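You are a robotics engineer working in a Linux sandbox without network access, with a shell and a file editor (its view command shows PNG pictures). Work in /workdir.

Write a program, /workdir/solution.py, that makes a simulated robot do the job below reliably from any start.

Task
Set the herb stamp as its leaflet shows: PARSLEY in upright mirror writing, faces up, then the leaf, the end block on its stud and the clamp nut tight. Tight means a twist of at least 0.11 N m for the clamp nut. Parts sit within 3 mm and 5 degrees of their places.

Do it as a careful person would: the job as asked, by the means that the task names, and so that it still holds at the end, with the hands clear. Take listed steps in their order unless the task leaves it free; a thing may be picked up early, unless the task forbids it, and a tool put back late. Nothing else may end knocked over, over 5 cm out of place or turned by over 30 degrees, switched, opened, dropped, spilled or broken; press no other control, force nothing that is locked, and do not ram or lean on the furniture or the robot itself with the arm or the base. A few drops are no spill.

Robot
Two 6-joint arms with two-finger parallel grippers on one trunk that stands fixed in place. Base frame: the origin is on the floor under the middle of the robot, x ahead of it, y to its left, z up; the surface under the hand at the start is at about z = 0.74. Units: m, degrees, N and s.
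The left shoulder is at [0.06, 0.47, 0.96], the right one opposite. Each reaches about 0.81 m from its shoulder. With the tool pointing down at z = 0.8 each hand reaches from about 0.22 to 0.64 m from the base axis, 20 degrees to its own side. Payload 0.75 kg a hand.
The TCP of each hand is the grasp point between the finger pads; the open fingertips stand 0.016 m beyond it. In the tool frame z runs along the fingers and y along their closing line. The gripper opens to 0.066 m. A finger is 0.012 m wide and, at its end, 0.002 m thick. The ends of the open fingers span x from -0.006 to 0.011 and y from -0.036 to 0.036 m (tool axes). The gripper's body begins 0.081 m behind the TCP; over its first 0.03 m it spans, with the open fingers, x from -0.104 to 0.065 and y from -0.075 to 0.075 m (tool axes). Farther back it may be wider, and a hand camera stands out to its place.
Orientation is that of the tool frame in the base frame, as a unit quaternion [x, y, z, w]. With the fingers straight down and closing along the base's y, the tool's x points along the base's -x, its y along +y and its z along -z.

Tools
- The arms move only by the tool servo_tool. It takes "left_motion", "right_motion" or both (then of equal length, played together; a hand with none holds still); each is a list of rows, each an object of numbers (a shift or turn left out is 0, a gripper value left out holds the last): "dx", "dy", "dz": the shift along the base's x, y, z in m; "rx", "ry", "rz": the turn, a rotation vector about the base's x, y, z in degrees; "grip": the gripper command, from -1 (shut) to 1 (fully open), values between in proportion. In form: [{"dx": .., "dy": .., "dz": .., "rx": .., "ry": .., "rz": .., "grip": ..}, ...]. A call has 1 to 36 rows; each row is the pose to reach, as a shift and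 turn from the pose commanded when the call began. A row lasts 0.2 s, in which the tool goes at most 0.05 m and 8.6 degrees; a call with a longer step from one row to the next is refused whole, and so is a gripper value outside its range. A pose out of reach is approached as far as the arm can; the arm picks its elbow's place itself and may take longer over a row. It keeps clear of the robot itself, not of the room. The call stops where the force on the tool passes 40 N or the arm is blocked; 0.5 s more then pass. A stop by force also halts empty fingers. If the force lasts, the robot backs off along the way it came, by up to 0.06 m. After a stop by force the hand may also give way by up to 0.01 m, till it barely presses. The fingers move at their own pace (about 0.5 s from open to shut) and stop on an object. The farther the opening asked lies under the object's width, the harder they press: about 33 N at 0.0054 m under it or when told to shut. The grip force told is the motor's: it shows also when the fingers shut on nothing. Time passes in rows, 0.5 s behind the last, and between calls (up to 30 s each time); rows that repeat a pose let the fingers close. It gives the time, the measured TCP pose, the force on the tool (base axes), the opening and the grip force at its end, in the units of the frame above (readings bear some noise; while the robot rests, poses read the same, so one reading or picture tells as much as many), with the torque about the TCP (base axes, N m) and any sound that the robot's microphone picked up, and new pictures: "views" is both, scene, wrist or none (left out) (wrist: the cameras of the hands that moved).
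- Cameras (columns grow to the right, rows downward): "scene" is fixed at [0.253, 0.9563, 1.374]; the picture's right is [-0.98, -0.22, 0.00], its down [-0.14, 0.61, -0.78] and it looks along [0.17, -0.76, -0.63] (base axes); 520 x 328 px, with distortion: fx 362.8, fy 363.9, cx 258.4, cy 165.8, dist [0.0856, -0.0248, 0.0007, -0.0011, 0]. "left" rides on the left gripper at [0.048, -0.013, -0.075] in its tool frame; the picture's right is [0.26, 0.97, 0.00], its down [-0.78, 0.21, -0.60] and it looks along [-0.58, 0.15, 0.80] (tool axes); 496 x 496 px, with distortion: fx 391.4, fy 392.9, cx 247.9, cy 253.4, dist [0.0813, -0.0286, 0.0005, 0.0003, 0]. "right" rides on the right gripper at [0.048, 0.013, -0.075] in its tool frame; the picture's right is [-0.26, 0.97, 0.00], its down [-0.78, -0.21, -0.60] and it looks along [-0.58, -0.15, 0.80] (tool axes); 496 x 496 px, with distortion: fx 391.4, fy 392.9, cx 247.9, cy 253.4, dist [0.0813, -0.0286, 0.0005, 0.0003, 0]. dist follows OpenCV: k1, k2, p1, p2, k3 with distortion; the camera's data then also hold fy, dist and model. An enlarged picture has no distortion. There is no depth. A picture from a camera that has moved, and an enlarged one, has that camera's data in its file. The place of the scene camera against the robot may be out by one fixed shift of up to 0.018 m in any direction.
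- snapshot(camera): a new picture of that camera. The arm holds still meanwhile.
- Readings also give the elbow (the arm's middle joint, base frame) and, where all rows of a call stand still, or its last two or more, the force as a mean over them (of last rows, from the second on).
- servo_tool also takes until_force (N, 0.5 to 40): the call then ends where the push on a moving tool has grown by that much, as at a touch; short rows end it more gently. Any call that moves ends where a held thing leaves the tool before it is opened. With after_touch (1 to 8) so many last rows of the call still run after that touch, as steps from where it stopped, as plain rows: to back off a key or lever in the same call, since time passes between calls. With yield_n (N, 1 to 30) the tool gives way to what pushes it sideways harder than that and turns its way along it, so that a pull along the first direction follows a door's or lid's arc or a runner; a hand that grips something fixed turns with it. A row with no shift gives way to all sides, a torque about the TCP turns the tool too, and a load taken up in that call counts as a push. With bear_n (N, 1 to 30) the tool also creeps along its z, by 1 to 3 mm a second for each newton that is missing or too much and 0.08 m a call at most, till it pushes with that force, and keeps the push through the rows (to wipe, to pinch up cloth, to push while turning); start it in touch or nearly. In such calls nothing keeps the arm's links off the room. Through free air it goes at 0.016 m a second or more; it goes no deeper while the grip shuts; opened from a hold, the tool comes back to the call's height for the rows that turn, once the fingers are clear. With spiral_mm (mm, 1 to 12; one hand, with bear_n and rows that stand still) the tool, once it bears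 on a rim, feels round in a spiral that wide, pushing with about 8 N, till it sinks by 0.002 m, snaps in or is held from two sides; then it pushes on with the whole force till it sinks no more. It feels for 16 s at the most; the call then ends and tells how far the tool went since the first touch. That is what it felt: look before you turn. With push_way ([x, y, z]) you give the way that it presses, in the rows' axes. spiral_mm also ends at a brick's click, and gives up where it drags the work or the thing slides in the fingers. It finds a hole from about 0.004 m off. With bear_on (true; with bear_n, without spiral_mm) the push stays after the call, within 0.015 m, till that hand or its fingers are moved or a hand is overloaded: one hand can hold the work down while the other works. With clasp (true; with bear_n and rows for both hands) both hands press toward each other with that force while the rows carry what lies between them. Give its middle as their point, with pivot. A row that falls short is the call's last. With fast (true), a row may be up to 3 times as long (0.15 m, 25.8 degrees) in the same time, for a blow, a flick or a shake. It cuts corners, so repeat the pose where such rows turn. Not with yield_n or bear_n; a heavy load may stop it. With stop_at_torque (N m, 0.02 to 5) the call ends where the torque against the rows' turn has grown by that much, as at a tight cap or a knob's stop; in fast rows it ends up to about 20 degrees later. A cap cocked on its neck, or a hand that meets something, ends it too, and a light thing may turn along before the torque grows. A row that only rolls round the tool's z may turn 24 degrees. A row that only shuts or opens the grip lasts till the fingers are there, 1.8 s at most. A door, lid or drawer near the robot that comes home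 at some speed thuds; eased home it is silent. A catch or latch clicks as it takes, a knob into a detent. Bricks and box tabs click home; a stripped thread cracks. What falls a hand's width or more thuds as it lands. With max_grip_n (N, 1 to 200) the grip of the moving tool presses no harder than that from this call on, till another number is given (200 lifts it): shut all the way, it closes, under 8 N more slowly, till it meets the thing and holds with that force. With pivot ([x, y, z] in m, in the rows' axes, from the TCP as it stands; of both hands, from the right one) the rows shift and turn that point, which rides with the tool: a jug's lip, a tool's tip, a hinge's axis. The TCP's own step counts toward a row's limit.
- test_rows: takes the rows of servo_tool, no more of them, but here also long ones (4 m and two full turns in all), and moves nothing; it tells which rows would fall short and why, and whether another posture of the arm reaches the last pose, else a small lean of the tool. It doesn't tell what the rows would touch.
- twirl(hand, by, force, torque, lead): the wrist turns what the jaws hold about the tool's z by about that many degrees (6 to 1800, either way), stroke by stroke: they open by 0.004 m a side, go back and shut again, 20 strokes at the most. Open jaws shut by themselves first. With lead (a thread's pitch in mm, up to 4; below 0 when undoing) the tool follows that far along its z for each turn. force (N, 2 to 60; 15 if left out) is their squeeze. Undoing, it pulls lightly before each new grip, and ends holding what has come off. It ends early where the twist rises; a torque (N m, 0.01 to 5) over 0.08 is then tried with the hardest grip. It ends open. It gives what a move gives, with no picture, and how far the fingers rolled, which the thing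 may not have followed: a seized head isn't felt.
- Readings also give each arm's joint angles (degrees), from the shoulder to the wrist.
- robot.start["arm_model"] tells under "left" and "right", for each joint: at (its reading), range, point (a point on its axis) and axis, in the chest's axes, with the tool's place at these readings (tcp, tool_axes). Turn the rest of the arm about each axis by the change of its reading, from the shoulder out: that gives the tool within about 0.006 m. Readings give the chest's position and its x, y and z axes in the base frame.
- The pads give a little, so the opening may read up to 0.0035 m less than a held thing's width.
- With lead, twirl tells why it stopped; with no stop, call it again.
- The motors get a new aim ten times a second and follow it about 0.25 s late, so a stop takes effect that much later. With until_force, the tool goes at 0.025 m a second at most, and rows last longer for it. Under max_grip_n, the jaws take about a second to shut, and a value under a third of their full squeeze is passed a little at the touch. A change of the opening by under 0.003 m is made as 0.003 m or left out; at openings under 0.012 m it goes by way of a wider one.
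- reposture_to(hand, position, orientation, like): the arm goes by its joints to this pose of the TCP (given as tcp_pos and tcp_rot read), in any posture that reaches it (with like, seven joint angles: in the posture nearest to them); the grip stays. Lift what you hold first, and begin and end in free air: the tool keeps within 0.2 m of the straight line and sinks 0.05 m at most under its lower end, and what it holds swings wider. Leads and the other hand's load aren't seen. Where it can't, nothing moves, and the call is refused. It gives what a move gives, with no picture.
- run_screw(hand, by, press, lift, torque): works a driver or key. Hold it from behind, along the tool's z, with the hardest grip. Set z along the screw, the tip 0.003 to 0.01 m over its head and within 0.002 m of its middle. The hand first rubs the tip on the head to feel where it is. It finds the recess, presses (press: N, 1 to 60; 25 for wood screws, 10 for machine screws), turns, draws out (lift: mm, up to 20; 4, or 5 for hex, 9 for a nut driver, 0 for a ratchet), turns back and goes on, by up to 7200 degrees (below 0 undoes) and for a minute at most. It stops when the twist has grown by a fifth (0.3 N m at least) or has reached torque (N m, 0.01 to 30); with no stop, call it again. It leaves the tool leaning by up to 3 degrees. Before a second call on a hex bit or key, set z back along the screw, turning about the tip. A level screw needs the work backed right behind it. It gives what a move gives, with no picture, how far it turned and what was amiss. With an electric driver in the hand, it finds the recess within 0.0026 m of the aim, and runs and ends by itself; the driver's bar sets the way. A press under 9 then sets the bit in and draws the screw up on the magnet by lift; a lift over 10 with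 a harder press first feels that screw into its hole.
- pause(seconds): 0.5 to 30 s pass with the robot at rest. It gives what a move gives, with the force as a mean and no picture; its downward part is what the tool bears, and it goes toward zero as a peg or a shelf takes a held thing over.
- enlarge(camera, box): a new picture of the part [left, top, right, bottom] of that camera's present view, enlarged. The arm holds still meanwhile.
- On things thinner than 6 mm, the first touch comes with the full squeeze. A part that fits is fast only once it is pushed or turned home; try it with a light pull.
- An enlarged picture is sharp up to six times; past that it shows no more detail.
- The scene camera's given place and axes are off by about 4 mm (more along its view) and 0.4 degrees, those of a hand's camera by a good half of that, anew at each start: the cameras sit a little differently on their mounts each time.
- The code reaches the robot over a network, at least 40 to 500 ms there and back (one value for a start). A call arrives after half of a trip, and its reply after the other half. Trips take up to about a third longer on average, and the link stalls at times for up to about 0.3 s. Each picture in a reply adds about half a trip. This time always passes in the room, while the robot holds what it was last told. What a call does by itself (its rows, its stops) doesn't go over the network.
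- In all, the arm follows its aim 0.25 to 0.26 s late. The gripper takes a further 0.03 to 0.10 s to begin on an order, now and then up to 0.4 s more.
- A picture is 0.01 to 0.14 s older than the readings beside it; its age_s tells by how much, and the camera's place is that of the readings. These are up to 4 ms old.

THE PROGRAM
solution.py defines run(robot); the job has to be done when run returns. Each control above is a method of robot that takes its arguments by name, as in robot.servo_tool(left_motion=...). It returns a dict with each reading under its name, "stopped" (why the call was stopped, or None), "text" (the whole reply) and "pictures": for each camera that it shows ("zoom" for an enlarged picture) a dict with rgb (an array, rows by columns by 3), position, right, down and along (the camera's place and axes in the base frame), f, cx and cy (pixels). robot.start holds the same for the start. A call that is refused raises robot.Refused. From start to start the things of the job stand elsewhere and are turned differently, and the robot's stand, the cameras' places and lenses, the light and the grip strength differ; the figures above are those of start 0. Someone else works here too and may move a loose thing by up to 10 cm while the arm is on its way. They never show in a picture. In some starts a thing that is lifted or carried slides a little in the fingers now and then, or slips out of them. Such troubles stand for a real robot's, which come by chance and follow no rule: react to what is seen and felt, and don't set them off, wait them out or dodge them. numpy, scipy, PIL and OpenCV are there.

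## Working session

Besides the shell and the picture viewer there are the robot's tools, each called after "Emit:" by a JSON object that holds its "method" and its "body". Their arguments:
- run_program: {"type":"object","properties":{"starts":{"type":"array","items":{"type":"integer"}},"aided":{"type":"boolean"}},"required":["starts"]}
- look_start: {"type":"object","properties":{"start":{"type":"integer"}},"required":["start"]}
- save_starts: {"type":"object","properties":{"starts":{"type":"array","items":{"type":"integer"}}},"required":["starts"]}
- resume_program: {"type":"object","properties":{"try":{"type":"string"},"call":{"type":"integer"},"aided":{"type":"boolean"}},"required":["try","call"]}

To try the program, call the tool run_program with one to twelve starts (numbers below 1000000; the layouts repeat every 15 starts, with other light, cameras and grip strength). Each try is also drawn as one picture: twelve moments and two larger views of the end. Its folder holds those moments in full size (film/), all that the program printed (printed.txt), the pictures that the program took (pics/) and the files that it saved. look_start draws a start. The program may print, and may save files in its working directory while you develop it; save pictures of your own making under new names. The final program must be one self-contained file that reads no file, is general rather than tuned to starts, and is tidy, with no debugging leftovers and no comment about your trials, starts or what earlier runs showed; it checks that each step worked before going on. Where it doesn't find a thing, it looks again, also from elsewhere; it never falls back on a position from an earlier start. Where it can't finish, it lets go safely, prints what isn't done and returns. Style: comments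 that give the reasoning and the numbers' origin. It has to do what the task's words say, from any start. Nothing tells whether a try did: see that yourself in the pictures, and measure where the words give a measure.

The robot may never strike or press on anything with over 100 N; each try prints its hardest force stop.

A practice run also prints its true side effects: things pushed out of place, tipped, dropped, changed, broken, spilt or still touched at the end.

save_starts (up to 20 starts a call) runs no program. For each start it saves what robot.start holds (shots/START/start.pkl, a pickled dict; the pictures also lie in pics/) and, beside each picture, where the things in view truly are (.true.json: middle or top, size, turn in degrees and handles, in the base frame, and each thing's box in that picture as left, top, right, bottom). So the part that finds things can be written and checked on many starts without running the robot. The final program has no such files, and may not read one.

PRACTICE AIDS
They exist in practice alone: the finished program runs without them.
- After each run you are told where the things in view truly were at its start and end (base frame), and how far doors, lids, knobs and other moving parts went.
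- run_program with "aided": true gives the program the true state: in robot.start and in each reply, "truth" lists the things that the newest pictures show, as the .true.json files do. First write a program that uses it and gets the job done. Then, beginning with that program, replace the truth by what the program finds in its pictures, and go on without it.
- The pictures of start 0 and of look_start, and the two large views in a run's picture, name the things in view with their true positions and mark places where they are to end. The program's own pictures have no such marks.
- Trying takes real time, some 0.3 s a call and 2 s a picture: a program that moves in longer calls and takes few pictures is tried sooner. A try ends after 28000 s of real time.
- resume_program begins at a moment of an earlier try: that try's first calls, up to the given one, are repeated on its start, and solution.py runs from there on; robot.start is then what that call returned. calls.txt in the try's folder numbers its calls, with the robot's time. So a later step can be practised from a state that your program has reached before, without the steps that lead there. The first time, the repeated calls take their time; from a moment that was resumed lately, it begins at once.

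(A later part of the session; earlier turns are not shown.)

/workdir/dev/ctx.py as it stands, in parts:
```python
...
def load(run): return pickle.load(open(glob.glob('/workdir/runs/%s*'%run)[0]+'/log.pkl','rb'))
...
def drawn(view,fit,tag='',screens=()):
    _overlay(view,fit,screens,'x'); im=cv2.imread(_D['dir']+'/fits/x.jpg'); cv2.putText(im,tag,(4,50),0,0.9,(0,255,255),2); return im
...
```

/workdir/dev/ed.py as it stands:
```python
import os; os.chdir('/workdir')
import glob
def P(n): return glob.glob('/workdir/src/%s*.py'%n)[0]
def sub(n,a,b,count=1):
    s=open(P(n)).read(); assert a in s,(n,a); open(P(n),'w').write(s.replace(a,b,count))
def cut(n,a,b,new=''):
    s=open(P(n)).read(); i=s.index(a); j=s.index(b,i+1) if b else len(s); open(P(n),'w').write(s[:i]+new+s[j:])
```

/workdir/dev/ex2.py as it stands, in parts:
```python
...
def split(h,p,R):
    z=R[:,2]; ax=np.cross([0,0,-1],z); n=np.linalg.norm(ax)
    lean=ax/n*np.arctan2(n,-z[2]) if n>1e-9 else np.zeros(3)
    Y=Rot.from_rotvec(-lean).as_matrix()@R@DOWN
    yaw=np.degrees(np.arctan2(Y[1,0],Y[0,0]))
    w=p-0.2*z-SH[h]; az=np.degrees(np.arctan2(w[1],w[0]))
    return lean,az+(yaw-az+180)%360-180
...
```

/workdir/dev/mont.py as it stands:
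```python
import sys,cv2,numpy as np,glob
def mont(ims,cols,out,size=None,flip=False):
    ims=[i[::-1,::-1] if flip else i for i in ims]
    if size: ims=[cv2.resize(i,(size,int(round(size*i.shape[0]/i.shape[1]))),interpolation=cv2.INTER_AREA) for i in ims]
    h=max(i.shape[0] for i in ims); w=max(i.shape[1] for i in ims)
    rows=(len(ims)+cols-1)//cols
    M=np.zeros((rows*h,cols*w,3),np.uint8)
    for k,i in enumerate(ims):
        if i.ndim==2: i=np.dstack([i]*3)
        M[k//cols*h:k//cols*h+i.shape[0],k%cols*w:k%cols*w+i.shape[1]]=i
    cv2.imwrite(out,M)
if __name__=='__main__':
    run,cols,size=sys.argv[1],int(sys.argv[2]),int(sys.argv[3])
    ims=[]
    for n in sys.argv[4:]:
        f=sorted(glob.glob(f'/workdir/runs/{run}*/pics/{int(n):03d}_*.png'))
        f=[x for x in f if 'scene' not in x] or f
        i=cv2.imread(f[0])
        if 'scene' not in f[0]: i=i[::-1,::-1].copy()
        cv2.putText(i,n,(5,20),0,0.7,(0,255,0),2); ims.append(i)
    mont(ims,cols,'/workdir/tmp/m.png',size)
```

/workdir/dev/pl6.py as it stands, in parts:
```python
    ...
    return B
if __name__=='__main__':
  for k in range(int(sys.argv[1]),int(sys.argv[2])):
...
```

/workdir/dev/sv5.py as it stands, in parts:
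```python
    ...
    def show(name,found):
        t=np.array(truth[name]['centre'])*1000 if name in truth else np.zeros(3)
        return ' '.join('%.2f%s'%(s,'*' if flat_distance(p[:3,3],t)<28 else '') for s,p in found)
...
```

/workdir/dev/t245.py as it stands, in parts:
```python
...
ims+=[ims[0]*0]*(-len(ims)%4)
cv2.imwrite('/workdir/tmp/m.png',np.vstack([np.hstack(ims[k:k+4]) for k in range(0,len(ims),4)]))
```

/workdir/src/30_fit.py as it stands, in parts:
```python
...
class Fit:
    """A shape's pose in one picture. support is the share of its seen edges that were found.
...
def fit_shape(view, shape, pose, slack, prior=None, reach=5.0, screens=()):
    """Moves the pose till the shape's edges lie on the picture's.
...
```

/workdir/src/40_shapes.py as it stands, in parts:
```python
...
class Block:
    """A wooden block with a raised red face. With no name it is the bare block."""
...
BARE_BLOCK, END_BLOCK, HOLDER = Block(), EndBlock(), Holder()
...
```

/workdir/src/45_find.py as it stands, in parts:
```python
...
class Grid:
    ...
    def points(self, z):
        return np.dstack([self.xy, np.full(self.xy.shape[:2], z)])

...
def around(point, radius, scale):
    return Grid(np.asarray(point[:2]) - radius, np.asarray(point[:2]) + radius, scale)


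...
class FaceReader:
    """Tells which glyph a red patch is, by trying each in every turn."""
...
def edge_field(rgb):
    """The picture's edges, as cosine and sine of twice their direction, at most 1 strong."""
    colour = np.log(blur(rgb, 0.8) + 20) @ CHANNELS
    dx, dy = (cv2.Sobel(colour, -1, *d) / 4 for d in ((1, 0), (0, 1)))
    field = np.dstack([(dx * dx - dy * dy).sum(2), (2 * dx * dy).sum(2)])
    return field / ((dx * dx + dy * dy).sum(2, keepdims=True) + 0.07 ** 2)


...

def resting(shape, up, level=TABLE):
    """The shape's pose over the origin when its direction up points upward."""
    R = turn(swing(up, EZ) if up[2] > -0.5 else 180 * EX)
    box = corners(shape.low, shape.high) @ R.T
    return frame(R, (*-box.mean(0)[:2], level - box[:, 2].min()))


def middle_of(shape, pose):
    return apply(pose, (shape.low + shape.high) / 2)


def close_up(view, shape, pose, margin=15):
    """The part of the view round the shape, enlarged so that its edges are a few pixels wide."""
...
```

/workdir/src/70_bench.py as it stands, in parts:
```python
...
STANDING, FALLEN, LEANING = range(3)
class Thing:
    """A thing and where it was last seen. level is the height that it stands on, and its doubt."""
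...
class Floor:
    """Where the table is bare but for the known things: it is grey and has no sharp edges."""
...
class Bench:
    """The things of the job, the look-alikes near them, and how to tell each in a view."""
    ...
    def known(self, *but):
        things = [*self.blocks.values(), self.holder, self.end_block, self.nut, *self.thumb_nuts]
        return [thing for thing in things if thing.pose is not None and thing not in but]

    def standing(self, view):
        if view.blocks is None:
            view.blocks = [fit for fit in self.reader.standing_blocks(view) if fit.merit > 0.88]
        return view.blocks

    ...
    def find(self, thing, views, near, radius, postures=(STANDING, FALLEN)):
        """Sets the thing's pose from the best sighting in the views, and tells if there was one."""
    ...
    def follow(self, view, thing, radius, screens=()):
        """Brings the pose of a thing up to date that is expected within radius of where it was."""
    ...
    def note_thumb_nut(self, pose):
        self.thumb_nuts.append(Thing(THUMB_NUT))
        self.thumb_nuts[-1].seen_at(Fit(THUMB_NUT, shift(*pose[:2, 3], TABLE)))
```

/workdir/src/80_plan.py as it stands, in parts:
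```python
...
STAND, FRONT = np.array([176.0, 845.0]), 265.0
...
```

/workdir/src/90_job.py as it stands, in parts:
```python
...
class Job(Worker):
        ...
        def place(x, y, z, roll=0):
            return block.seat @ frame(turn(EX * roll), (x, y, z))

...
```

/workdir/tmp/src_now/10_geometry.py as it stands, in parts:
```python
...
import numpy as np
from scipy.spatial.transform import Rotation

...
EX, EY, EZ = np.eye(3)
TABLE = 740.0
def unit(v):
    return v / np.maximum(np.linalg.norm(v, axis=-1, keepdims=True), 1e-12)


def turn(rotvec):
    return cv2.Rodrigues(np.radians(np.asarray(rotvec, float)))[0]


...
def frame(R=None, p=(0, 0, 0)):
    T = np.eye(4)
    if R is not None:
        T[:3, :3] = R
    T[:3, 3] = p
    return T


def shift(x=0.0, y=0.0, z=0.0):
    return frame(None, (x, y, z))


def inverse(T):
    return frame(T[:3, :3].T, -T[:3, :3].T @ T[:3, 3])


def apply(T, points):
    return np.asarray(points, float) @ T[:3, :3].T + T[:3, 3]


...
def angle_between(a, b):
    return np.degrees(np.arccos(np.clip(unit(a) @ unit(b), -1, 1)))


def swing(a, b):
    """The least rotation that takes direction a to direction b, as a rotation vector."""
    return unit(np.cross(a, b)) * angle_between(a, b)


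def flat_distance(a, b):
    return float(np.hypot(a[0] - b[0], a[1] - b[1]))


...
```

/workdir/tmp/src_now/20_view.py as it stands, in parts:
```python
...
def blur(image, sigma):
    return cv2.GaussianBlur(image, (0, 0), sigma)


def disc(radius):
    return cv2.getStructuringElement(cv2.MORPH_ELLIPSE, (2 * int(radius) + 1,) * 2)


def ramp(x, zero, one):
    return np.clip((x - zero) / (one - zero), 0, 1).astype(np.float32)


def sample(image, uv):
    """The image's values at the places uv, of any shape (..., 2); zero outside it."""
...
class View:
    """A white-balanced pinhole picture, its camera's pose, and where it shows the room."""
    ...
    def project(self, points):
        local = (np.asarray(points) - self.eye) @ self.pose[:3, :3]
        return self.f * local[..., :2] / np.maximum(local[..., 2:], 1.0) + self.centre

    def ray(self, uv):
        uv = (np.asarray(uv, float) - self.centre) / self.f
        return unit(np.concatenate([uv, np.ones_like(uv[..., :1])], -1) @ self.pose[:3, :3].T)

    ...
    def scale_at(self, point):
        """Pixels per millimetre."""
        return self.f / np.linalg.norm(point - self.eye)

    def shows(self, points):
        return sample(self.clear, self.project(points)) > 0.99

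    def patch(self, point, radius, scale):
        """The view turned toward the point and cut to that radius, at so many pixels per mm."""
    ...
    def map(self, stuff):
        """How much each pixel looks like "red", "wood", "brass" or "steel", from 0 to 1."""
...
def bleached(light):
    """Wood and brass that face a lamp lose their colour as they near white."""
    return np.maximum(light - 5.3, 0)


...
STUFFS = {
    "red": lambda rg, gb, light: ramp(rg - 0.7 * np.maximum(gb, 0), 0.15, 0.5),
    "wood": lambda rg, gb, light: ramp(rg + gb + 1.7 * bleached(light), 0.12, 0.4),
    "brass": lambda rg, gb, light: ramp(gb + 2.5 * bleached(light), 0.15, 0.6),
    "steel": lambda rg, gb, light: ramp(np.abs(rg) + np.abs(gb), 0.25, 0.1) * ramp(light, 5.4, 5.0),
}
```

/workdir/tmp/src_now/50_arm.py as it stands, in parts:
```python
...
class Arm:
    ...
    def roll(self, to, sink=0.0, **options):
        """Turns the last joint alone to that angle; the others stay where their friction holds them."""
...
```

```bash
cd /workdir; cd dev; cat > dd.py <<'E'
from ctx import *
import time
D.update(out=open(os.devnull,'w'),dir='/workdir/tmp/re%d'%os.getpid()); os.makedirs(D['dir']+'/fits',exist_ok=True); D['rec']=type('R',(),dict(log=[0],truth={}))()
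import ctx
ctx.track=ctx._track
def files(pat='05'): return sorted(glob.glob('/workdir/runs/%s*/drop*.pkl'%pat))
def unpack(p):
    return View(p[0].astype(np.float32)*p[1],p[2],p[3],p[4],p[5].astype(np.float32))
_reader=FaceReader()
ctx.FaceReader=lambda:_reader
def sample_of(f):
    d=pickle.load(open(f,'rb')); b=Bench()
    for x in [*b.blocks.values(),b.holder,b.end_block,b.nut]:
        x.pose,x.lost,x.in_place,_=d['things'][x.name]
    for p in d['thumbs']: b.note_thumb_nut(p)
    b.floor=Floor.__new__(Floor); b.floor.bare=d['bare']
    th=next(x for x in b.parts if x.name==d['name']); th.lost=True
    d['sets']=[[unpack(p) for p in s] for s in d['sets']]; d['near']=[unpack(p) for p in d['near']]
    d['at']=apply(inverse(b.holder.pose),d['c']); d['tag']=f.split('start')[1].replace('/drop','.')[:-4]
    d['on']=abs(d['at'][0])<118 and abs(d['at'][1])<33
    return d,b,th
def crop(v,c,r=35,n=200):
    pt=v.patch(c,r,n/2/r); return cv2.resize(np.clip(pt.rgb[::-1,::-1,::-1],0,255).astype(np.uint8),(n,n))
def sheet(ims,cols):
    ims=ims+[ims[0]*0]*(-len(ims)%cols)
    cv2.imwrite('/workdir/tmp/m.png',np.vstack([np.hstack(ims[k:k+cols]) for k in range(0,len(ims),cols)]))
E
cat > dd1.py <<'E'
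from dd import *
ims=[]
for f in files():
    d,b,th=sample_of(f)
    if not d['on']: continue
    far=[v for s in d['sets'] for v in s if v.shows(d['c'][None]).all()]
    for v in far[:1]+d['near'][:1]:
        im=crop(v,d['c']); cv2.putText(im,'%s %s n%d'%(d['tag'],d['name'],len(far)),(2,14),0,0.5,(0,0,255),1); ims.append(im)
sheet(ims,8)
E
OMP_NUM_THREADS=1 timeout 400 python dd1.py
cat > dd2.py <<'E'
from dd import *
k,n=int(sys.argv[1]),int(sys.argv[2])
for f in files()[k::n]:
    d,b,th=sample_of(f); t0=time.time()
    if sys.argv[3:]==['on'] and not d['on']: continue
    views,postures,res=[],(STANDING,FALLEN),'none'
    near=th.middle
    for r,s in zip((130,200),d['sets']):
        views+=s
        if b.find(th,views,near,r,postures): res='r%d'%r; break
        postures=(STANDING,FALLEN,LEANING)
    out='%-7s %-9s %s %-16s t%-3d %-5s'%(d['tag'],d['name'],'ON' if d['on'] else '  ',d['at'].round().astype(int),d['true']['tilt'],res)
    if res!='none':
        e=th.middle-d['c']; out+=' e%3.0f,%3.0f t%-3.0f'%(np.linalg.norm(e[:2]),e[2],angle_between(th.pose[:3,2],EZ))
        pose,model=th.pose,th.model
        if np.linalg.norm(e[:2])<30:
          for v in d['near']:
            th.pose,th.model=pose,model
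            if b.follow(v,th,12): e=th.middle-d['c']; out+=' | %2.0f,%3.0f t%-3.0f'%(np.linalg.norm(e[:2]),e[2],angle_between(th.pose[:3,2],EZ))
            else: out+=' | lost'
    say(out,' %.0fs'%(time.time()-t0),flush=True)
E
for k in 0 1; do (OMP_NUM_THREADS=1 nohup python dd2.py $k 2 > ../tmp/dd$k.txt 2>&1 &); done
```

```text
(no output)
```

View /workdir/tmp/m.png

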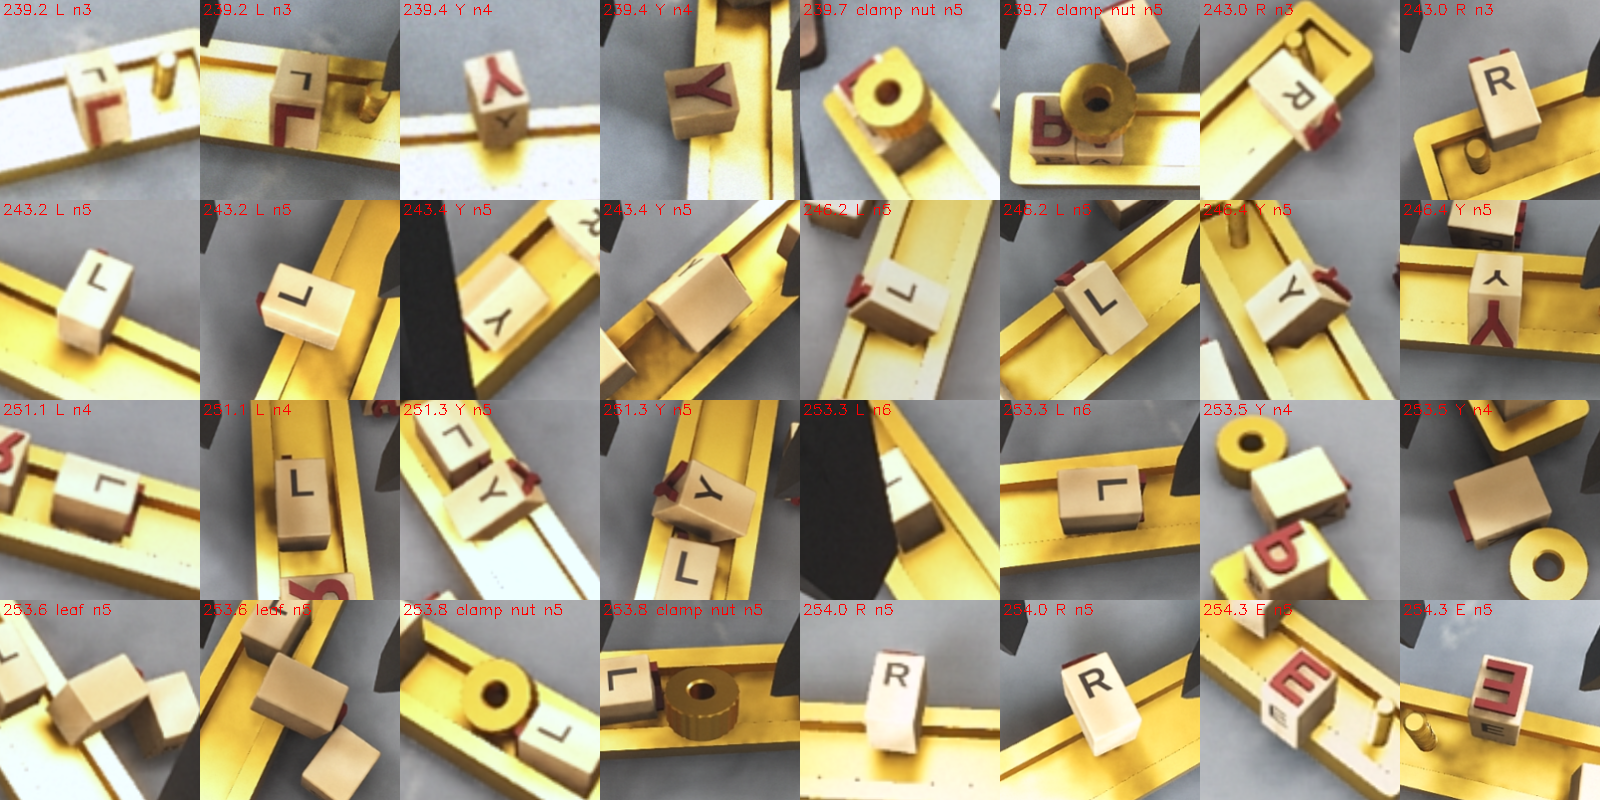

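```bash
sleep 240; cd /workdir; pgrep -f dd2.py; sort tmp/dd0.txt tmp/dd1.txt
```

```text
239.0   R            [ 56 -50   5]    t90  r130  e  1,  3 t90  |  1,  2 t90  |  1,  1 t90  |  0,  1 t90   2s
239.1   S            [129 -79   8]    t90  r130  e  2,  3 t90  |  3,  2 t90  |  2,  0 t90  |  2,  1 t90   3s
239.2   L         ON [-57   4  22]    t58  r130  e 12, -4 t0   | lost | lost | lost  5s
239.3   E            [-155  -81    5] t90  r130  e  4, -2 t90  |  1,  0 t90   1s
239.4   Y         ON [  2 -16  28]    t0   r130  e  2, -2 t0   |  1,  2 t0   |  1,  1 t0   |  3, -1 t0    0s
239.5   leaf         [153 -53   5]    t90  r130  e 42,  5 t0    0s
239.6   end block    [ -30 -107    5] t0   r130  e  3,  2 t0   |  1,  3 t0   |  3,  0 t0   |  0,  1 t0    1s
239.7   clamp nut ON [68 -6 41]       t0   r200  e  2,  1 t0   |  2,  2 t0   |  1,  3 t0   |  1,  1 t0    1s
243.0   R         ON [-69  15  26]    t90  r130  e  5,  6 t90  |  1, -0 t90  |  2,  1 t90  |  1, -2 t90   4s
243.1   S            [  5 108   7]    t90  r130  e  1,  0 t90  |  2, -0 t90  |  2, -0 t90  |  2, -1 t90   3s
243.2   L         ON [ 15 -16  26]    t90  r130  e  1, -1 t90  |  3, -1 t90  |  2, -1 t90  |  3, -1 t90   5s
243.3   E            [-128  110   10] t90  r200  e  2, -4 t90   6s
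243.4   Y         ON [-28   4  20]    t90  r130  e 67,-18 t90   3s
243.5   leaf         [ -66 -184   10] t90  r200  e  4, -2 t90  |  4, -0 t90   10s
243.6   end block    [-72  42   7]    t0   r130  e  1,  1 t0   |  1, -1 t0   |  1, -1 t0    1s
243.7   clamp nut    [ 24 -53  12]    t90  none   2s
246.0   R            [-34 -38   8]    t90  r130  e  1, -1 t90  |  2,  0 t90  |  1, -0 t90  |  3, -2 t90   4s
246.1   S            [-39  61  11]    t90  r130  e  0,  0 t90  |  1, -1 t90  |  1, -1 t90   3s
246.2   L         ON [16 -2 24]       t63  r130  e 11, -9 t0   | 33, -3 t90  | lost | lost  5s
246.3   E            [207   7  15]    t0   r130  e  5, -7 t0    0s
246.4   Y         ON [-40   5  25]    t54  r200  e  7,-18 t88  | 12, -6 t0   | 20,-12 t102 | 58, -3 t180  27s
246.5   leaf         [37 86 11]       t90  r130  e 23,  1 t0   |  1,  1 t90  | lost  2s
246.6   end block    [-132   44    8] t180 r130  e  2,  1 t0   |  0, -0 t0   |  3,  1 t0    1s
251.0   S            [-43  37   7]    t90  r130  e  1, -1 t90  |  0, -0 t90  |  1, -1 t90  |  1,  0 t90   3s
251.1   L         ON [14 -3 18]       t90  r200  e  5,  0 t93  | lost |  5,  2 t92  | lost  23s
251.2   E            [-162  -50   10] t90  r130  e  5,  6 t90  |  1, -0 t90  |  3, -1 t90   3s
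251.3   Y         ON [-13  -4  23]    t60  r130  e 78,-17 t90   2s
251.4   leaf         [-12 145  10]    t90  r130  e219,  3 t0    1s
251.5   end block    [ -8 -75  10]    t90  r130  e  2,  2 t90  |  1, -2 t90  |  1,  0 t90   2s
251.6   clamp nut    [ 23 161   5]    t180 r200  e  3, -1 t0   |  1, -0 t0   |  2, -0 t0   |  1,  0 t0    1s
253.0   A            [67 65 10]       t90  r130  e  3, -2 t90  |  2, -1 t90  |  2, -0 t90  |  3, -2 t90   3s
253.1   R            [ 11 129  10]    t90  r200  e  1, -5 t90  |  1, -1 t90  |  2, -2 t90  |  2, -1 t90   10s
253.2   S            [-32 -43  14]    t180 r130  e  2, -2 t180 |  2, -1 t180 |  3, -2 t180 |  2, -1 t180  3s
253.3   L         ON [12  0 18]       t90  r200  e  3, -3 t90  |  1, -1 t90  |  1, -0 t90  |  2, -1 t90   12s
253.4   E            [-53 -62  10]    t90  r130  e  1,  2 t90  |  0, -2 t90  |  2, -3 t90  |  1, -1 t90   3s
253.5   Y         ON [117 -24   7]    t90  r130  e  2,  0 t90  |  2,  0 t90  |  2, -0 t90  |  3, -1 t90   3s
253.6   leaf      ON [-16 -22  26]    t104 r130  e  5, -6 t90  | lost |  2, -1 t90  | lost  6s
253.7   end block    [ 25 101  10]    t90  r130  e  1,  0 t90  |  1, -0 t90  |  2, -1 t90  |  1, -1 t90   1s
253.8   clamp nut ON [38 -4 19]       t27  r200  e  3, -3 t28  |  1, -0 t28  |  2, -1 t28  |  2, -1 t27   4s
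254.0   R         ON [-18 -15  25]    t90  r130  e  1, -0 t90  |  1, -0 t90  |  1,  1 t90  | lost  5s
254.1   S            [-14 -65   6]    t90  r130  e  1,  2 t90  |  1,  0 t90  |  1,  0 t90  | 11,  5 t90   4s
254.2   L            [40 66  6]       t90  r130  e  4,  8 t90  |  1, -0 t90  |  2, -1 t90  |  1, -1 t90   3s
254.3   E         ON [-57  16  29]    t0   r130  e  1, -2 t0   |  1,  0 t0   |  1,  1 t0   |  3, -1 t0    1s
254.4   Y            [-46 108  13]    t0   r130  e  0,  0 t0   |  1, -1 t0   |  1,  0 t0   |  2, -2 t0    1s
254.5   leaf         [ 2 49  6]       t90  r130  e  0,  1 t90  |  0,  1 t90  |  1,  1 t90  |  1, -0 t90   3s
```

```bash
cd /workdir/dev; cat > dd3.py <<'E'
from dd import *
B,H=[],[]
ims=[]
for f in files():
    d,b,th=sample_of(f)
    if not isinstance(th.shape,Block): continue
    for v in [v for s in d['sets'] for v in s]+d['near']:
        pts=d['c']+np.array(list(itertools.product((-3,0,3),repeat=3)))
        if v.shows(pts).all():
            B.append([sample(v.map(k),v.project(pts)).mean() for k in ('r-g','g-b','light')]+[d['on']])
        pts=apply(b.holder.pose,[(x,y,z) for x in range(-70,40,10) for y,z in ((-15,16),(15,16),(0,8))])
        pts=pts[v.shows(pts)]
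        if len(pts) and f.endswith('drop0.pkl'): H+=list(np.array([sample(v.map(k),v.project(pts)) for k in ('r-g','g-b','light')]).T)
B,H=np.array(B),np.array(H)
im=np.full((500,1000,3),255,np.uint8)
for P,col in ((H,(0,160,200)),(B[B[:,3]==0],(255,0,0)),(B[B[:,3]==1],(0,0,255))):
    for p in P:
        cv2.circle(im,(int(60+p[1]*250),int(420-p[0]*700)),2,col,-1)
        cv2.circle(im,(int(560+p[1]*250),int(480-(p[2]-3.7)*240)),2,col,-1)
for g in (0,0.5,1,1.5):
    for o in (60,560): cv2.line(im,(int(o+g*250),0),(int(o+g*250),500),(150,150,150))
for r in (0,0.2,0.4): cv2.line(im,(0,int(420-r*700)),(500,int(420-r*700)),(150,150,150))
for l in (4,4.5,5,5.5): cv2.line(im,(500,int(480-(l-3.7)*240)),(1000,int(480-(l-3.7)*240)),(150,150,150))
cv2.imwrite('/workdir/tmp/m.png',im)
# false standing leaves
for f in files():
    d,b,th=sample_of(f)
    for v in d['sets'][0]:
        for fit in b.standing(v):
            t=d['things'][fit.shape.name][3]
            if t is None: continue
            c=np.array(t['centre'])*1000; e=flat_distance(middle_of(fit.shape,fit.pose),c)
            ims.append((fit.shape.name,e<14 and t['tilt']<15,fit.merit,fit.support,d['things'][fit.shape.name][2],angle_between(fit.pose[:3,2],EZ),d['tag'],e))
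for ok in (True,False):
    for inp in (False,True):
        R=[r for r in ims if r[1]==ok and r[4]==inp]
        if R: say(ok,'in place' if inp else 'loose',len(R),'support',np.percentile([r[3] for r in R],(0,2,10,50,90,100)).round(2),'tilt',np.percentile([r[5] for r in R],(50,90,98,100)).round(1))
say([(r[0],r[6],round(r[2],2),round(r[3],2),round(r[5]),round(r[7])) for r in ims if not r[1]])
E
OMP_NUM_THREADS=1 timeout 500 python dd3.py 2>&1 | sed 's/np.float64//g; s/np.float32//g'
```

```text
True loose 72 support [0.54 0.68 0.75 0.84 0.89 0.97] tilt [0.7 3.2 5.3 5.9]
True in place 123 support [0.61 0.64 0.67 0.76 0.84 0.96] tilt [1.4 4.5 5.5 6.4]
False loose 31 support [0.15 0.18 0.22 0.49 0.64 0.75] tilt [2.4 3.9 5.1 5.1]
[('F', '239.0', 0.95, (0.62), 3, 17), ('T', '239.1', 0.96, (0.64), 2, 16), ('F', '239.1', 0.94, (0.66), 3, 16), ('L', '239.2', 0.95, (0.5), 1, 14), ('L', '239.3', 0.94, (0.5), 3, 11), ('L', '239.4', 0.9, (0.45), 2, 11), ('leaf', '239.5', 0.89, (0.22), 2, 40), ('T', '239.5', 0.96, (0.65), 2, 15), ('F', '239.5', 0.94, (0.62), 3, 16), ('L', '239.6', 0.95, (0.5), 2, 13), ('F', '239.7', 0.94, (0.63), 3, 15), ('R', '243.6', 0.93, (0.63), 4, 8), ('leaf', '246.1', 0.92, (0.26), 1, 441), ('leaf', '246.1', 0.92, (0.24), 1, 435), ('V', '246.2', 0.92, (0.57), 5, 20), ('L', '246.2', 0.92, (0.49), 3, 10), ('leaf', '246.2', 0.89, (0.22), 2, 445), ('leaf', '246.3', 0.89, (0.3), 0, 450), ('L', '246.3', 0.95, (0.49), 5, 8), ('leaf', '246.3', 0.89, (0.24), 2, 444), ('L', '246.4', 0.89, (0.46), 1, 9), ('leaf', '246.4', 0.89, (0.29), 3, 448), ('L', '246.5', 0.93, (0.54), 5, 7), ('leaf', '246.5', 0.89, (0.26), 2, 84), ('L', '246.5', 0.94, (0.57), 4, 10), ('leaf', '246.5', 0.9, (0.2), 1, 22), ('leaf', '246.6', 0.88, (0.22), 1, 78), ('leaf', '251.3', 0.89, (0.25), 0, 262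), ('leaf', '251.4', 0.95, (0.23), 2, 221), ('leaf', '251.5', 0.9, (0.15), 2, 229), ('B', '254.2', 0.92, (0.75), 3, 15)]
```

View /workdir/tmp/m.png

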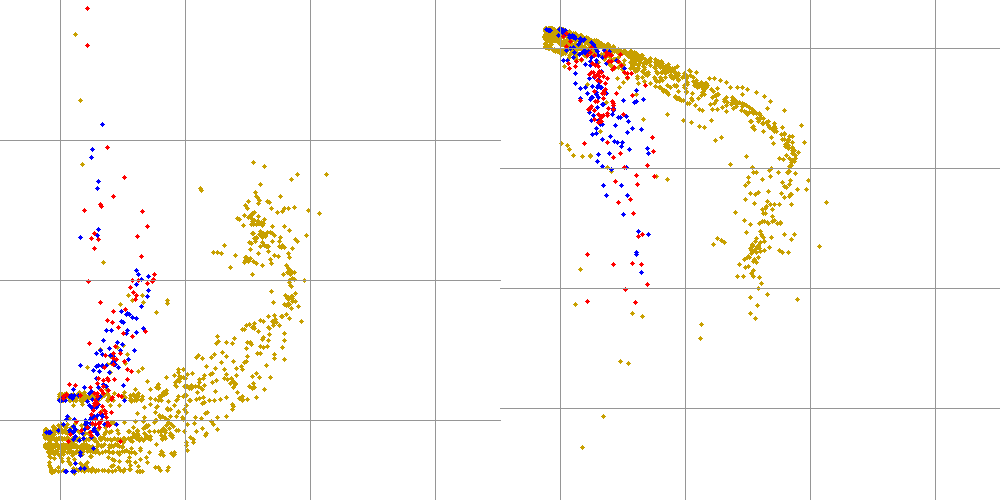

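```bash
cd /workdir/dev; cat > tumble.py <<'E'
from dd import *
STUFFS["pale"]=lambda rg, gb, light: ramp(rg + gb + 1.7 * bleached(light), 0.12, 0.3) * ramp(gb - rg, 0.45, 0.28)

class Tumbler:
    """Finds a block that is turned any way, by what several views show of the same place."""
    scale, half = 0.8, 17

    def __init__(self):
        arc = np.radians(np.arange(0, 90, 11.25))
        ups = [np.roll((np.cos(a), np.sin(a), 0), k) for k in range(3) for a in arc]
        self.turns = np.array([turn(EZ * yaw) @ turn(swing(up, EZ)) for up in ups for yaw in range(0, 360, 10)])
        size = np.array([*Block.high[:2], Block.body / 2])
        rows = []
        for k, si, sj in itertools.product(range(3), (-1, 1), (-1, 1)):
            along, ni, nj = np.roll(np.eye(3), -k, 0) * [[1], [si], [sj]]
            rows += [(size * (ni + nj) + t * along, along, ni, nj) for t in np.arange(1.5 - size[k], size[k] - 1, 1.6)]
        self.edges = np.einsum("tij,pkj->ktpi", self.turns, np.array(rows))
        self.core = np.einsum("tij,pj->tpi", self.turns, size * np.array(list(itertools.product((-0.7, 0, 0.7), repeat=3))))
        self.depth = np.abs(self.turns[:, 2]) @ size

    def templates(self, axes):
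        at, along, ni, nj = self.edges @ axes
        faces = (ni[..., 2] < -0.1).astype(int) + (nj[..., 2] < -0.1)
        weight = np.choose(faces, (0, 1.0, 0.5)) * np.linalg.norm(along[..., :2], axis=2)
        weight /= weight.sum(1, keepdims=True)
        twice = 2 * np.arctan2(along[..., 1], along[..., 0])
        side = 2 * self.half + 1
        def scatter(points, values):
            column, row = np.moveaxis(np.round(points[..., :2] * self.scale).astype(int) + self.half, -1, 0)
            cells = (np.arange(len(points))[:, None] * side + row) * side + column
            return np.bincount(cells.ravel(), np.broadcast_to(values, cells.shape).ravel(), len(points) * side ** 2).reshape(len(points), -1)
        return np.hstack([scatter(at, -weight * np.cos(twice)), scatter(at, -weight * np.sin(twice)),
                          scatter(self.core @ axes, 1 / 27)]).astype(np.float32)

    def scores(self, view, middles):
        point = middles.mean(0)
        patch = view.patch(point, 55, 2 * self.scale)
        maps = np.dstack([blur(edge_field(patch.rgb), 1.6), 0.6 * (blur(patch.map("pale"), 1.5) - 1)]) * patch.clear[..., None]
        windows = np.lib.stride_tricks.sliding_window_view(maps[::2, ::2].astype(np.float32), (2 * self.half + 1,) * 2, (0, 1))
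        cells = np.round(patch.project(middles) / 2).astype(int) - self.half
        low, high = cells.min(0) - 1, cells.max(0) + 2
        windows = windows[low[1]:high[1], low[0]:high[0]]
        scores = windows.reshape(-1, windows[0, 0].size) @ self.templates(patch.pose[:3, :3]).T
        scores = scipy.ndimage.maximum_filter(scores.reshape(*windows.shape[:2], -1), (3, 3, 1))
        return scores[cells[:, 1] - low[1], cells[:, 0] - low[0]]

    def guesses(self, views, near, radius, taken):
        grid = around(near, radius, 0.5)
        middles = np.concatenate([grid.points(z).reshape(-1, 3) for z in TABLE + np.arange(7, 52, 3)])
        middles = middles[(np.linalg.norm((middles - near)[:, :2], axis=1) < radius) & (middles[:, 0] > STAND[0] + 10)]
        for point in taken:
            middles = middles[np.linalg.norm(middles - point, axis=1) > 13]
        votes = voters = 0
        shown = []
        for view in views:
            uv, size = view.project(middles), view.scale_at(near)
            shown.append(sample(cv2.erode(view.clear, disc(int(8 * size)), borderValue=0), uv) > 0.99)
            votes = votes + shown[-1] * sample(blur(view.map("pale"), 4 * size), uv)
        shown = np.array(shown)
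        keep = votes > 0.72 * np.maximum(shown.sum(0), 0.9)
        middles, shown = middles[keep], shown[:, keep]
        found = []
        tiles = middles[:, :2] // 24 @ (1000, 1)
        self.count = 0
        for tile in np.unique(tiles):
            inside = tiles == tile
            if inside.sum() < 10: continue
            total = sum(shows[inside, None] * self.scores(view, middles[inside]) for view, shows in zip(views, shown) if shows[inside].any())
            self.count += sum(shows[inside].any() for shows in shown)
            total = total / (shown[:, inside].sum(0)[:, None] + 0.5)
            total[middles[inside, 2:] - self.depth < TABLE - 4] = 0
            for _ in range(2):
                m, t = np.unravel_index(total.argmax(), total.shape)
                found.append((total[m, t], frame(self.turns[t], middles[inside][m]) @ shift(z=-Block.body / 2)))
                total[:, (np.abs(np.einsum("tij,ij->tj", self.turns, self.turns[t])) > 0.94).all(1)] = 0
        return sorted(found, key=lambda pair: -pair[0])
import scipy.ndimage
def agreed(b, thing, views, pose):
    """The pose on which the views agree, and the share of its edges that they show."""
    for slack in (6, 3):
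        probe = Thing(BARE_BLOCK); probe.pose = pose
        screens = [s for s in b.screens(probe) if s[0] is not thing.shape]
        middle = middle_of(BARE_BLOCK, pose)
        fits = [fit_shape(close_up(v, BARE_BLOCK, pose), BARE_BLOCK, pose, (3, 3, 3, slack, slack, slack), reach=5.0, screens=screens) for v in views if v.shows(middle[None]).all()]
        w = np.array([f.seen * f.support ** 3 + 1e-6 for f in fits])
        R = Rotation.from_matrix([f.pose[:3, :3] for f in fits]).mean(w).as_matrix()
        pose = frame(R, np.average([f.pose[:3, 3] for f in fits], 0, w))
    return pose, fits
if __name__=='__main__':
    T=Tumbler(); k,n=int(sys.argv[1]),int(sys.argv[2]); res={}
    for f in files()[k::n]:
        d,b,th=sample_of(f); t0=time.time()
        if not isinstance(th.shape,Block) or sys.argv[3:]==['on'] and not d['on']: continue
        views=d['sets'][0]+d['sets'][1]
        taken=[o.middle for o in b.known(th,b.holder) if not o.lost]
        G=T.guesses(views,th.middle,215,taken); t1=time.time()
        out=[]
        for s,pose in G[:8]:
            p,fits=agreed(b,th,views,pose)
            sup=sum(f.support*f.seen for f in fits)/(sum(f.seen for f in fits)+0.2)
            out.append((s,sup,len(fits),np.linalg.norm(middle_of(BARE_BLOCK,p)-d['c']),p))
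        res[d['tag']]=out
        tr=[o for o in out if o[3]<9]; fa=[o for o in out if o[3]>=22]
        fm=lambda o:'s%.2f sup%.2f n%d e%.0f t%.0f'%(*o[:4],angle_between(o[4][:3,2],EZ))
        say('%-6s %s t%-3d'%(d['tag'],'ON' if d['on'] else '  ',d['true']['tilt']),fm(max(tr,key=lambda o:o[1])) if tr else 'NONE','|| best false',fm(max(fa,key=lambda o:o[1])) if fa else '-','| %d %.0fs %.0fs'%(T.count,t1-t0,time.time()-t1),flush=True)
    pickle.dump(res,open('/workdir/tmp/tum%d.pkl'%k,'wb'))
E
for k in 0 1; do (OMP_NUM_THREADS=1 nohup python tumble.py $k 2 on > ../tmp/dd$k.txt 2>&1 &); done; sleep 200; sort ../tmp/dd0.txt ../tmp/dd1.txt
```

```text
                                      ~~~~~~~~~~~^^^^^^^^^^^^^^^^^^^^^^^
                                 ~~~~~~~^^^^^^
    G=T.guesses(views,th.middle,215,taken); t1=time.time()
    scores = windows.reshape(-1, windows[0, 0].size) @ self.templates(patch.pose[:3, :3]).T
    total = sum(shows[inside, None] * self.scores(view, middles[inside]) for view, shows in zip(views, shown) if shows[inside].any())
    total = sum(shows[inside, None] * self.scores(view, middles[inside]) for view, shows in zip(views, shown) if shows[inside].any())
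  File "/workdir/dev/tumble.py", line 43, in scores
  File "/workdir/dev/tumble.py", line 68, in <genexpr>
  File "/workdir/dev/tumble.py", line 68, in guesses
  File "/workdir/dev/tumble.py", line 96, in <module>
239.2  ON t58  NONE || best false s0.47 sup0.83 n3 e127 t89 | 182 24s 1s
239.4  ON t0   NONE || best false s0.39 sup0.80 n4 e67 t87 | 203 21s 1s
243.0  ON t90  s0.41 sup0.66 n3 e2 t92 || best false s0.42 sup0.74 n4 e145 t90 | 69 6s 1s
243.2  ON t90  s0.40 sup0.82 n5 e2 t88 || best false s0.39 sup0.81 n5 e129 t90 | 113 9s 1s
243.4  ON t90  s0.39 sup0.71 n5 e1 t89 || best false s0.43 sup0.79 n3 e144 t88 | 119 11s 1s
246.2  ON t63  s0.33 sup0.67 n5 e1 t64 || best false s0.34 sup0.72 n5 e61 t76 | 96 9s 1s
246.4  ON t54  s0.38 sup0.73 n5 e2 t55 || best false s0.37 sup0.87 n4 e48 t91 | 148 11s 1s
251.1  ON t90  s0.44 sup0.72 n5 e1 t88 || best false s0.40 sup0.73 n3 e205 t2 | 263 22s 1s
251.3  ON t60  s0.42 sup0.74 n5 e2 t61 || best false s0.43 sup0.82 n5 e53 t90 | 221 17s 1s
253.6  ON t104 s0.40 sup0.79 n5 e1 t77 || best false s0.42 sup0.78 n4 e154 t87 | 143 9s 1s
254.3  ON t0   s0.47 sup0.83 n5 e6 t4 || best false s0.45 sup0.80 n4 e89 t90 | 229 16s 1s
IndexError: index 0 is out of bounds for axis 0 with size 0
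Traceback (most recent call last):
```

```bash
cd /workdir/dev; cat > dd4.py <<'E'
from tumble import *
res={}
for k in (0,1):
    if os.path.exists('/workdir/tmp/tum%d.pkl'%k): res.update(pickle.load(open('/workdir/tmp/tum%d.pkl'%k,'rb')))
ims=[]
for f in files():
    tag=f.split('start')[1].replace('/drop','.')[:-4]
    if tag not in res: continue
    d,b,th=sample_of(f)
    seen=[]
    for o in sorted(res[tag],key=lambda o:-o[1]):
        m=middle_of(BARE_BLOCK,o[4])
        if o[3]<22 or any(flat_distance(m,s)<15 for s in seen) or len(seen)>1: continue
        seen.append(m)
        v=[v for s in d['sets'] for v in s if v.shows(m[None]).all()][0]
        ims.append(cv2.resize(drawn(v,Fit(BARE_BLOCK,o[4],o[1]),tag),(200,200)))
        say(tag,m.round(),sorted((round(np.linalg.norm(x.middle-m)),x.name,x.lost) for x in b.known(th))[0])
sheet(ims,8)
E
OMP_NUM_THREADS=1 timeout 500 python dd4.py
```

```text
239.2 [425. 183. 752.] (4, 'R', False)
239.2 [418. 237. 782.] (19, 'A', False)
239.4 [424. 183. 751.] (3, 'R', False)
239.4 [252.  67. 756.] (11, 'E', False)
243.0 [429.  77. 778.] (18, 'A', False)
243.2 [309. 114. 750.] (4, 'S', False)
243.2 [429.  77. 779.] (18, 'A', False)
243.4 [208.  31. 762.] (12, 'E', False)
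243.4 [310. 114. 751.] (4, 'S', False)
246.2 [380.  82. 752.] (4, 'R', False)
246.2 [305.   0. 775.] (15, 'A', False)
246.4 [378.  82. 748.] (4, 'R', False)
246.4 [296.  -8. 777.] (14, 'P', False)
251.1 [581. 279. 764.] (27, 'T', False)
251.1 [504. 161. 778.] (17, 'P', False)
251.3 [397.  98. 749.] (1, 'S', False)
251.3 [502. 141. 754.] (14, 'A', False)
253.6 [305. 159. 753.] (2, 'R', False)
253.6 [389. 135. 754.] (4, 'A', False)
254.3 [388.  94. 756.] (9, 'S', False)
254.3 [399.  13. 761.] (16, 'leaf', False)
```

View /workdir/tmp/m.png

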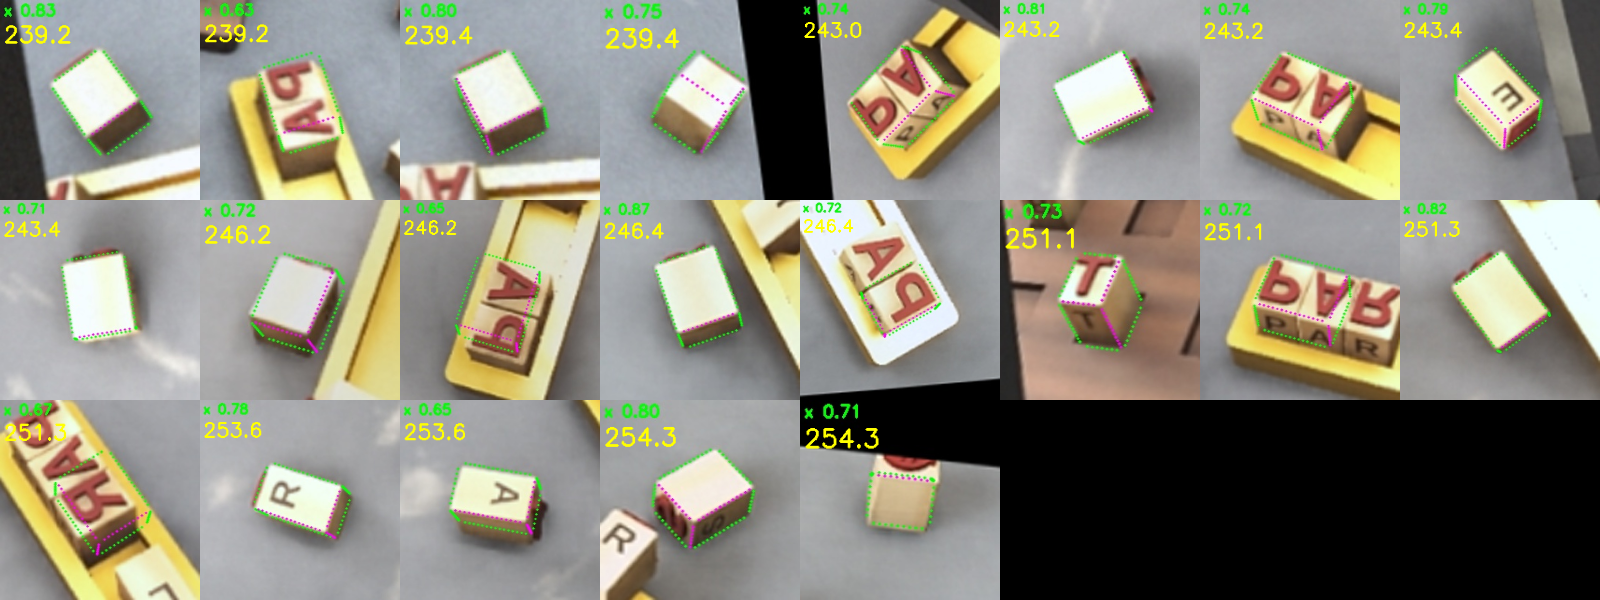

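```bash
cd /workdir; cat > dev/_e.py <<'E'
from ed import *
sub('20','''    "wood": lambda rg, gb, light: ramp(rg + gb + 1.7 * bleached(light), 0.12, 0.4),
''','''    "wood": lambda rg, gb, light: ramp(rg + gb + 1.7 * bleached(light), 0.12, 0.3) * ramp(gb - rg, 0.45, 0.28),
''')
sub('10','''from scipy.spatial.transform import Rotation''','''from scipy.ndimage import maximum_filter
from scipy.spatial.transform import Rotation''')
sub('45','''def resting(shape, up, level=TABLE):''','''class Tumbler:
    """Finds bare blocks that lie any way, by trying every turn at every place in all views at once."""
    scale, half, tile = 0.8, 17, 24

    def __init__(self):
        # A block at rest lies on a face or on an edge, so one of its axes is level.
        arc = np.radians(np.arange(0, 90, 11.25))
        ups = [np.roll((np.cos(angle), np.sin(angle), 0), k) for k in range(3) for angle in arc]
        self.turns = np.array([turn(EZ * yaw) @ turn(swing(up, EZ)) for up in ups for yaw in range(0, 360, 10)])
        size, rows = np.array([*Block.high[:2], Block.body / 2]), []
        for k, si, sj in itertools.product(range(3), (-1, 1), (-1, 1)):
            along, ni, nj = np.roll(np.eye(3), -k, 0) * [[1], [si], [sj]]
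            rows += [(size * (ni + nj) + t * along, along, ni, nj) for t in np.arange(1.5 - size[k], size[k] - 1, 1.6)]
        # For each turn: the edge points with their directions and their two faces' normals, points
        # that fill the body, and how far the lowest corner is under the middle.
        self.edges = np.einsum("tij,pkj->ktpi", self.turns, np.array(rows))
        self.core = np.einsum("tij,pj->tpi", self.turns, size * list(itertools.product((-0.7, 0, 0.7), repeat=3)))
        self.depth = np.abs(self.turns[:, 2]) @ size

    def templates(self, axes):
        """For a far camera with these axes, what each turn shows: its edge field and its filling."""
        def scatter(points, values):
            column, row = np.moveaxis(np.round(points[..., :2] * self.scale).astype(int) + self.half, -1, 0)
            cells = (np.arange(len(points))[:, None] * side + row) * side + column
            return np.bincount(cells.ravel(), values.ravel(), len(points) * side ** 2).reshape(len(points), -1)

        (at, along, ni, nj), core, side = self.edges @ axes, self.core @ axes, 2 * self.half + 1
        facing = (ni[..., 2] < -0.1).astype(int) + (nj[..., 2] < -0.1)
        weight = np.choose(facing, (0, 1.0, 0.5)) * np.linalg.norm(along[..., :2], axis=2)
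        weight /= weight.sum(1, keepdims=True)
        twice = 2 * np.arctan2(along[..., 1], along[..., 0])
        return np.hstack([scatter(at, -weight * np.cos(twice)), scatter(at, -weight * np.sin(twice)),
                          scatter(core, np.full(core.shape[:2], 1 / core.shape[1]))]).astype(np.float32)

    def scores(self, view, wood, middles):
        """How well the view shows each turn at each of these places, give or take a pixel."""
        patch = view.patch(middles.mean(0), 60, 2 * self.scale)
        rays = patch.eye + 300 * patch.ray(np.dstack(np.meshgrid(*map(np.arange, patch.clear.shape))))
        maps = np.dstack([blur(edge_field(patch.rgb), 1.6), 0.6 * (blur(sample(wood, view.project(rays)), 1.5) - 1)])
        windows = np.lib.stride_tricks.sliding_window_view(
            (maps * patch.clear[..., None])[::2, ::2].astype(np.float32), (2 * self.half + 1,) * 2, (0, 1))
        cells = np.clip(np.round(patch.project(middles) / 2).astype(int) - self.half, 1, len(windows) - 2)
        low, high = cells.min(0) - 1, cells.max(0) + 2
        windows = windows[low[1]:high[1], low[0]:high[0]]
        scores = windows.reshape(-1, windows[0, 0].size) @ self.templates(patch.pose[:3, :3]).T
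        scores = maximum_filter(scores.reshape(*windows.shape[:2], -1), (3, 3, 1))
        return scores[cells[:, 1] - low[1], cells[:, 0] - low[0]]

    def guesses(self, views, woods, middles):
        """The likeliest poses with their middles among those given. woods tell for each view
        where it shows wood that may be the block's."""
        shown, votes = [], 0
        for view, wood in zip(views, woods):
            uv, way = view.project(middles), unit(view.eye - middles)
            shown.append((sample(cv2.erode(view.clear, disc(10), borderValue=0), uv) > 0.99) & (way[:, 2] > 0.55))
            votes = votes + shown[-1] * sample(blur(wood, 5), uv)
        wooden = votes > 0.7 * np.maximum(np.sum(shown, 0), 1)
        middles, shown, found = middles[wooden], np.array(shown)[:, wooden], []
        tiles = middles[:, :2] // self.tile @ (1000, 1)
        for inside in (tiles == tile for tile in np.unique(tiles)):
            total = sum(shows[:, None] * self.scores(view, wood, middles[inside])
                        for view, wood, shows in zip(views, woods, shown[:, inside]) if shows.any())
            total /= shown[:, inside].sum(0)[:, None] + 0.5
            total[middles[inside, 2:] - self.depth < TABLE - 5] = 0
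            for _ in range(2):
                place, k = np.unravel_index(total.argmax(), total.shape)
                found.append((total[place, k], frame(self.turns[k], middles[inside][place]) @ shift(z=-Block.body / 2)))
                total[:, (np.abs(np.einsum("tij,ij->tj", self.turns, self.turns[k])) > 0.94).all(1)] = 0
        return [pose for _, pose in sorted(found, key=lambda pair: -pair[0])]


def resting(shape, up, level=TABLE):''')
E
cd dev; python _e.py; sed -n 1,35p ../src/20_view.py; sed -n 1,20p ../src/10_geometry.py; grep -n "def behind_box" -A14 ../src/*.py
```

```text
# ---------------------------------------------------------------------------------------------
# Pictures
# ---------------------------------------------------------------------------------------------

def blur(image, sigma):
    return cv2.GaussianBlur(image, (0, 0), sigma)


def disc(radius):
    return cv2.getStructuringElement(cv2.MORPH_ELLIPSE, (2 * int(radius) + 1,) * 2)


def ramp(x, zero, one):
    return np.clip((x - zero) / (one - zero), 0, 1).astype(np.float32)


def sample(image, uv):
    """The image's values at the places uv, of any shape (..., 2); zero outside it."""
    flat = np.asarray(uv, np.float32).reshape(-1, 2)
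    count = len(flat)
    grid = np.resize(flat, (count // 1024 + 1, 1024, 2))
    values = cv2.remap(image, grid, None, cv2.INTER_LINEAR).reshape(-1, *image.shape[2:])
    return values[:count].reshape(np.shape(uv)[:-1] + image.shape[2:])


def blobs(mask):
    """Each connected patch of the mask, as an array of its pixels (column, row)."""
    count, labels, stats, _ = cv2.connectedComponentsWithStats(mask.astype(np.uint8))
    for k in range(1, count):
        x, y, w, h = stats[k, :4]
        yield np.argwhere(labels[y:y + h, x:x + w] == k)[:, ::-1] + (x, y)


import itertools

import cv2
import numpy as np
from scipy.ndimage import maximum_filter
from scipy.spatial.transform import Rotation


class Trouble(Exception):
    """A step went wrong in a way that another look and another try may mend."""


class Defeat(Exception):
    """The job can't be finished."""


# ---------------------------------------------------------------------------------------------
# Geometry. Lengths are in millimetres and angles in degrees; poses are 4 x 4 matrices.
# ---------------------------------------------------------------------------------------------

../src/10_geometry.py:82:def behind_box(points, eye, low, high):
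../src/10_geometry.py-83-    """Which points the box hides from the eye (all in the box's own axes)."""
../src/10_geometry.py-84-    way = eye - points
../src/10_geometry.py-85-    way = np.where(np.abs(way) < 1e-9, 1e-9, way)
../src/10_geometry.py-86-    a, b = (np.asarray(low) - points) / way, (np.asarray(high) - points) / way
../src/10_geometry.py-87-    enter, leave = np.minimum(a, b).max(1), np.maximum(a, b).min(1)
../src/10_geometry.py-88-    return leave > np.maximum(enter, 0)
```

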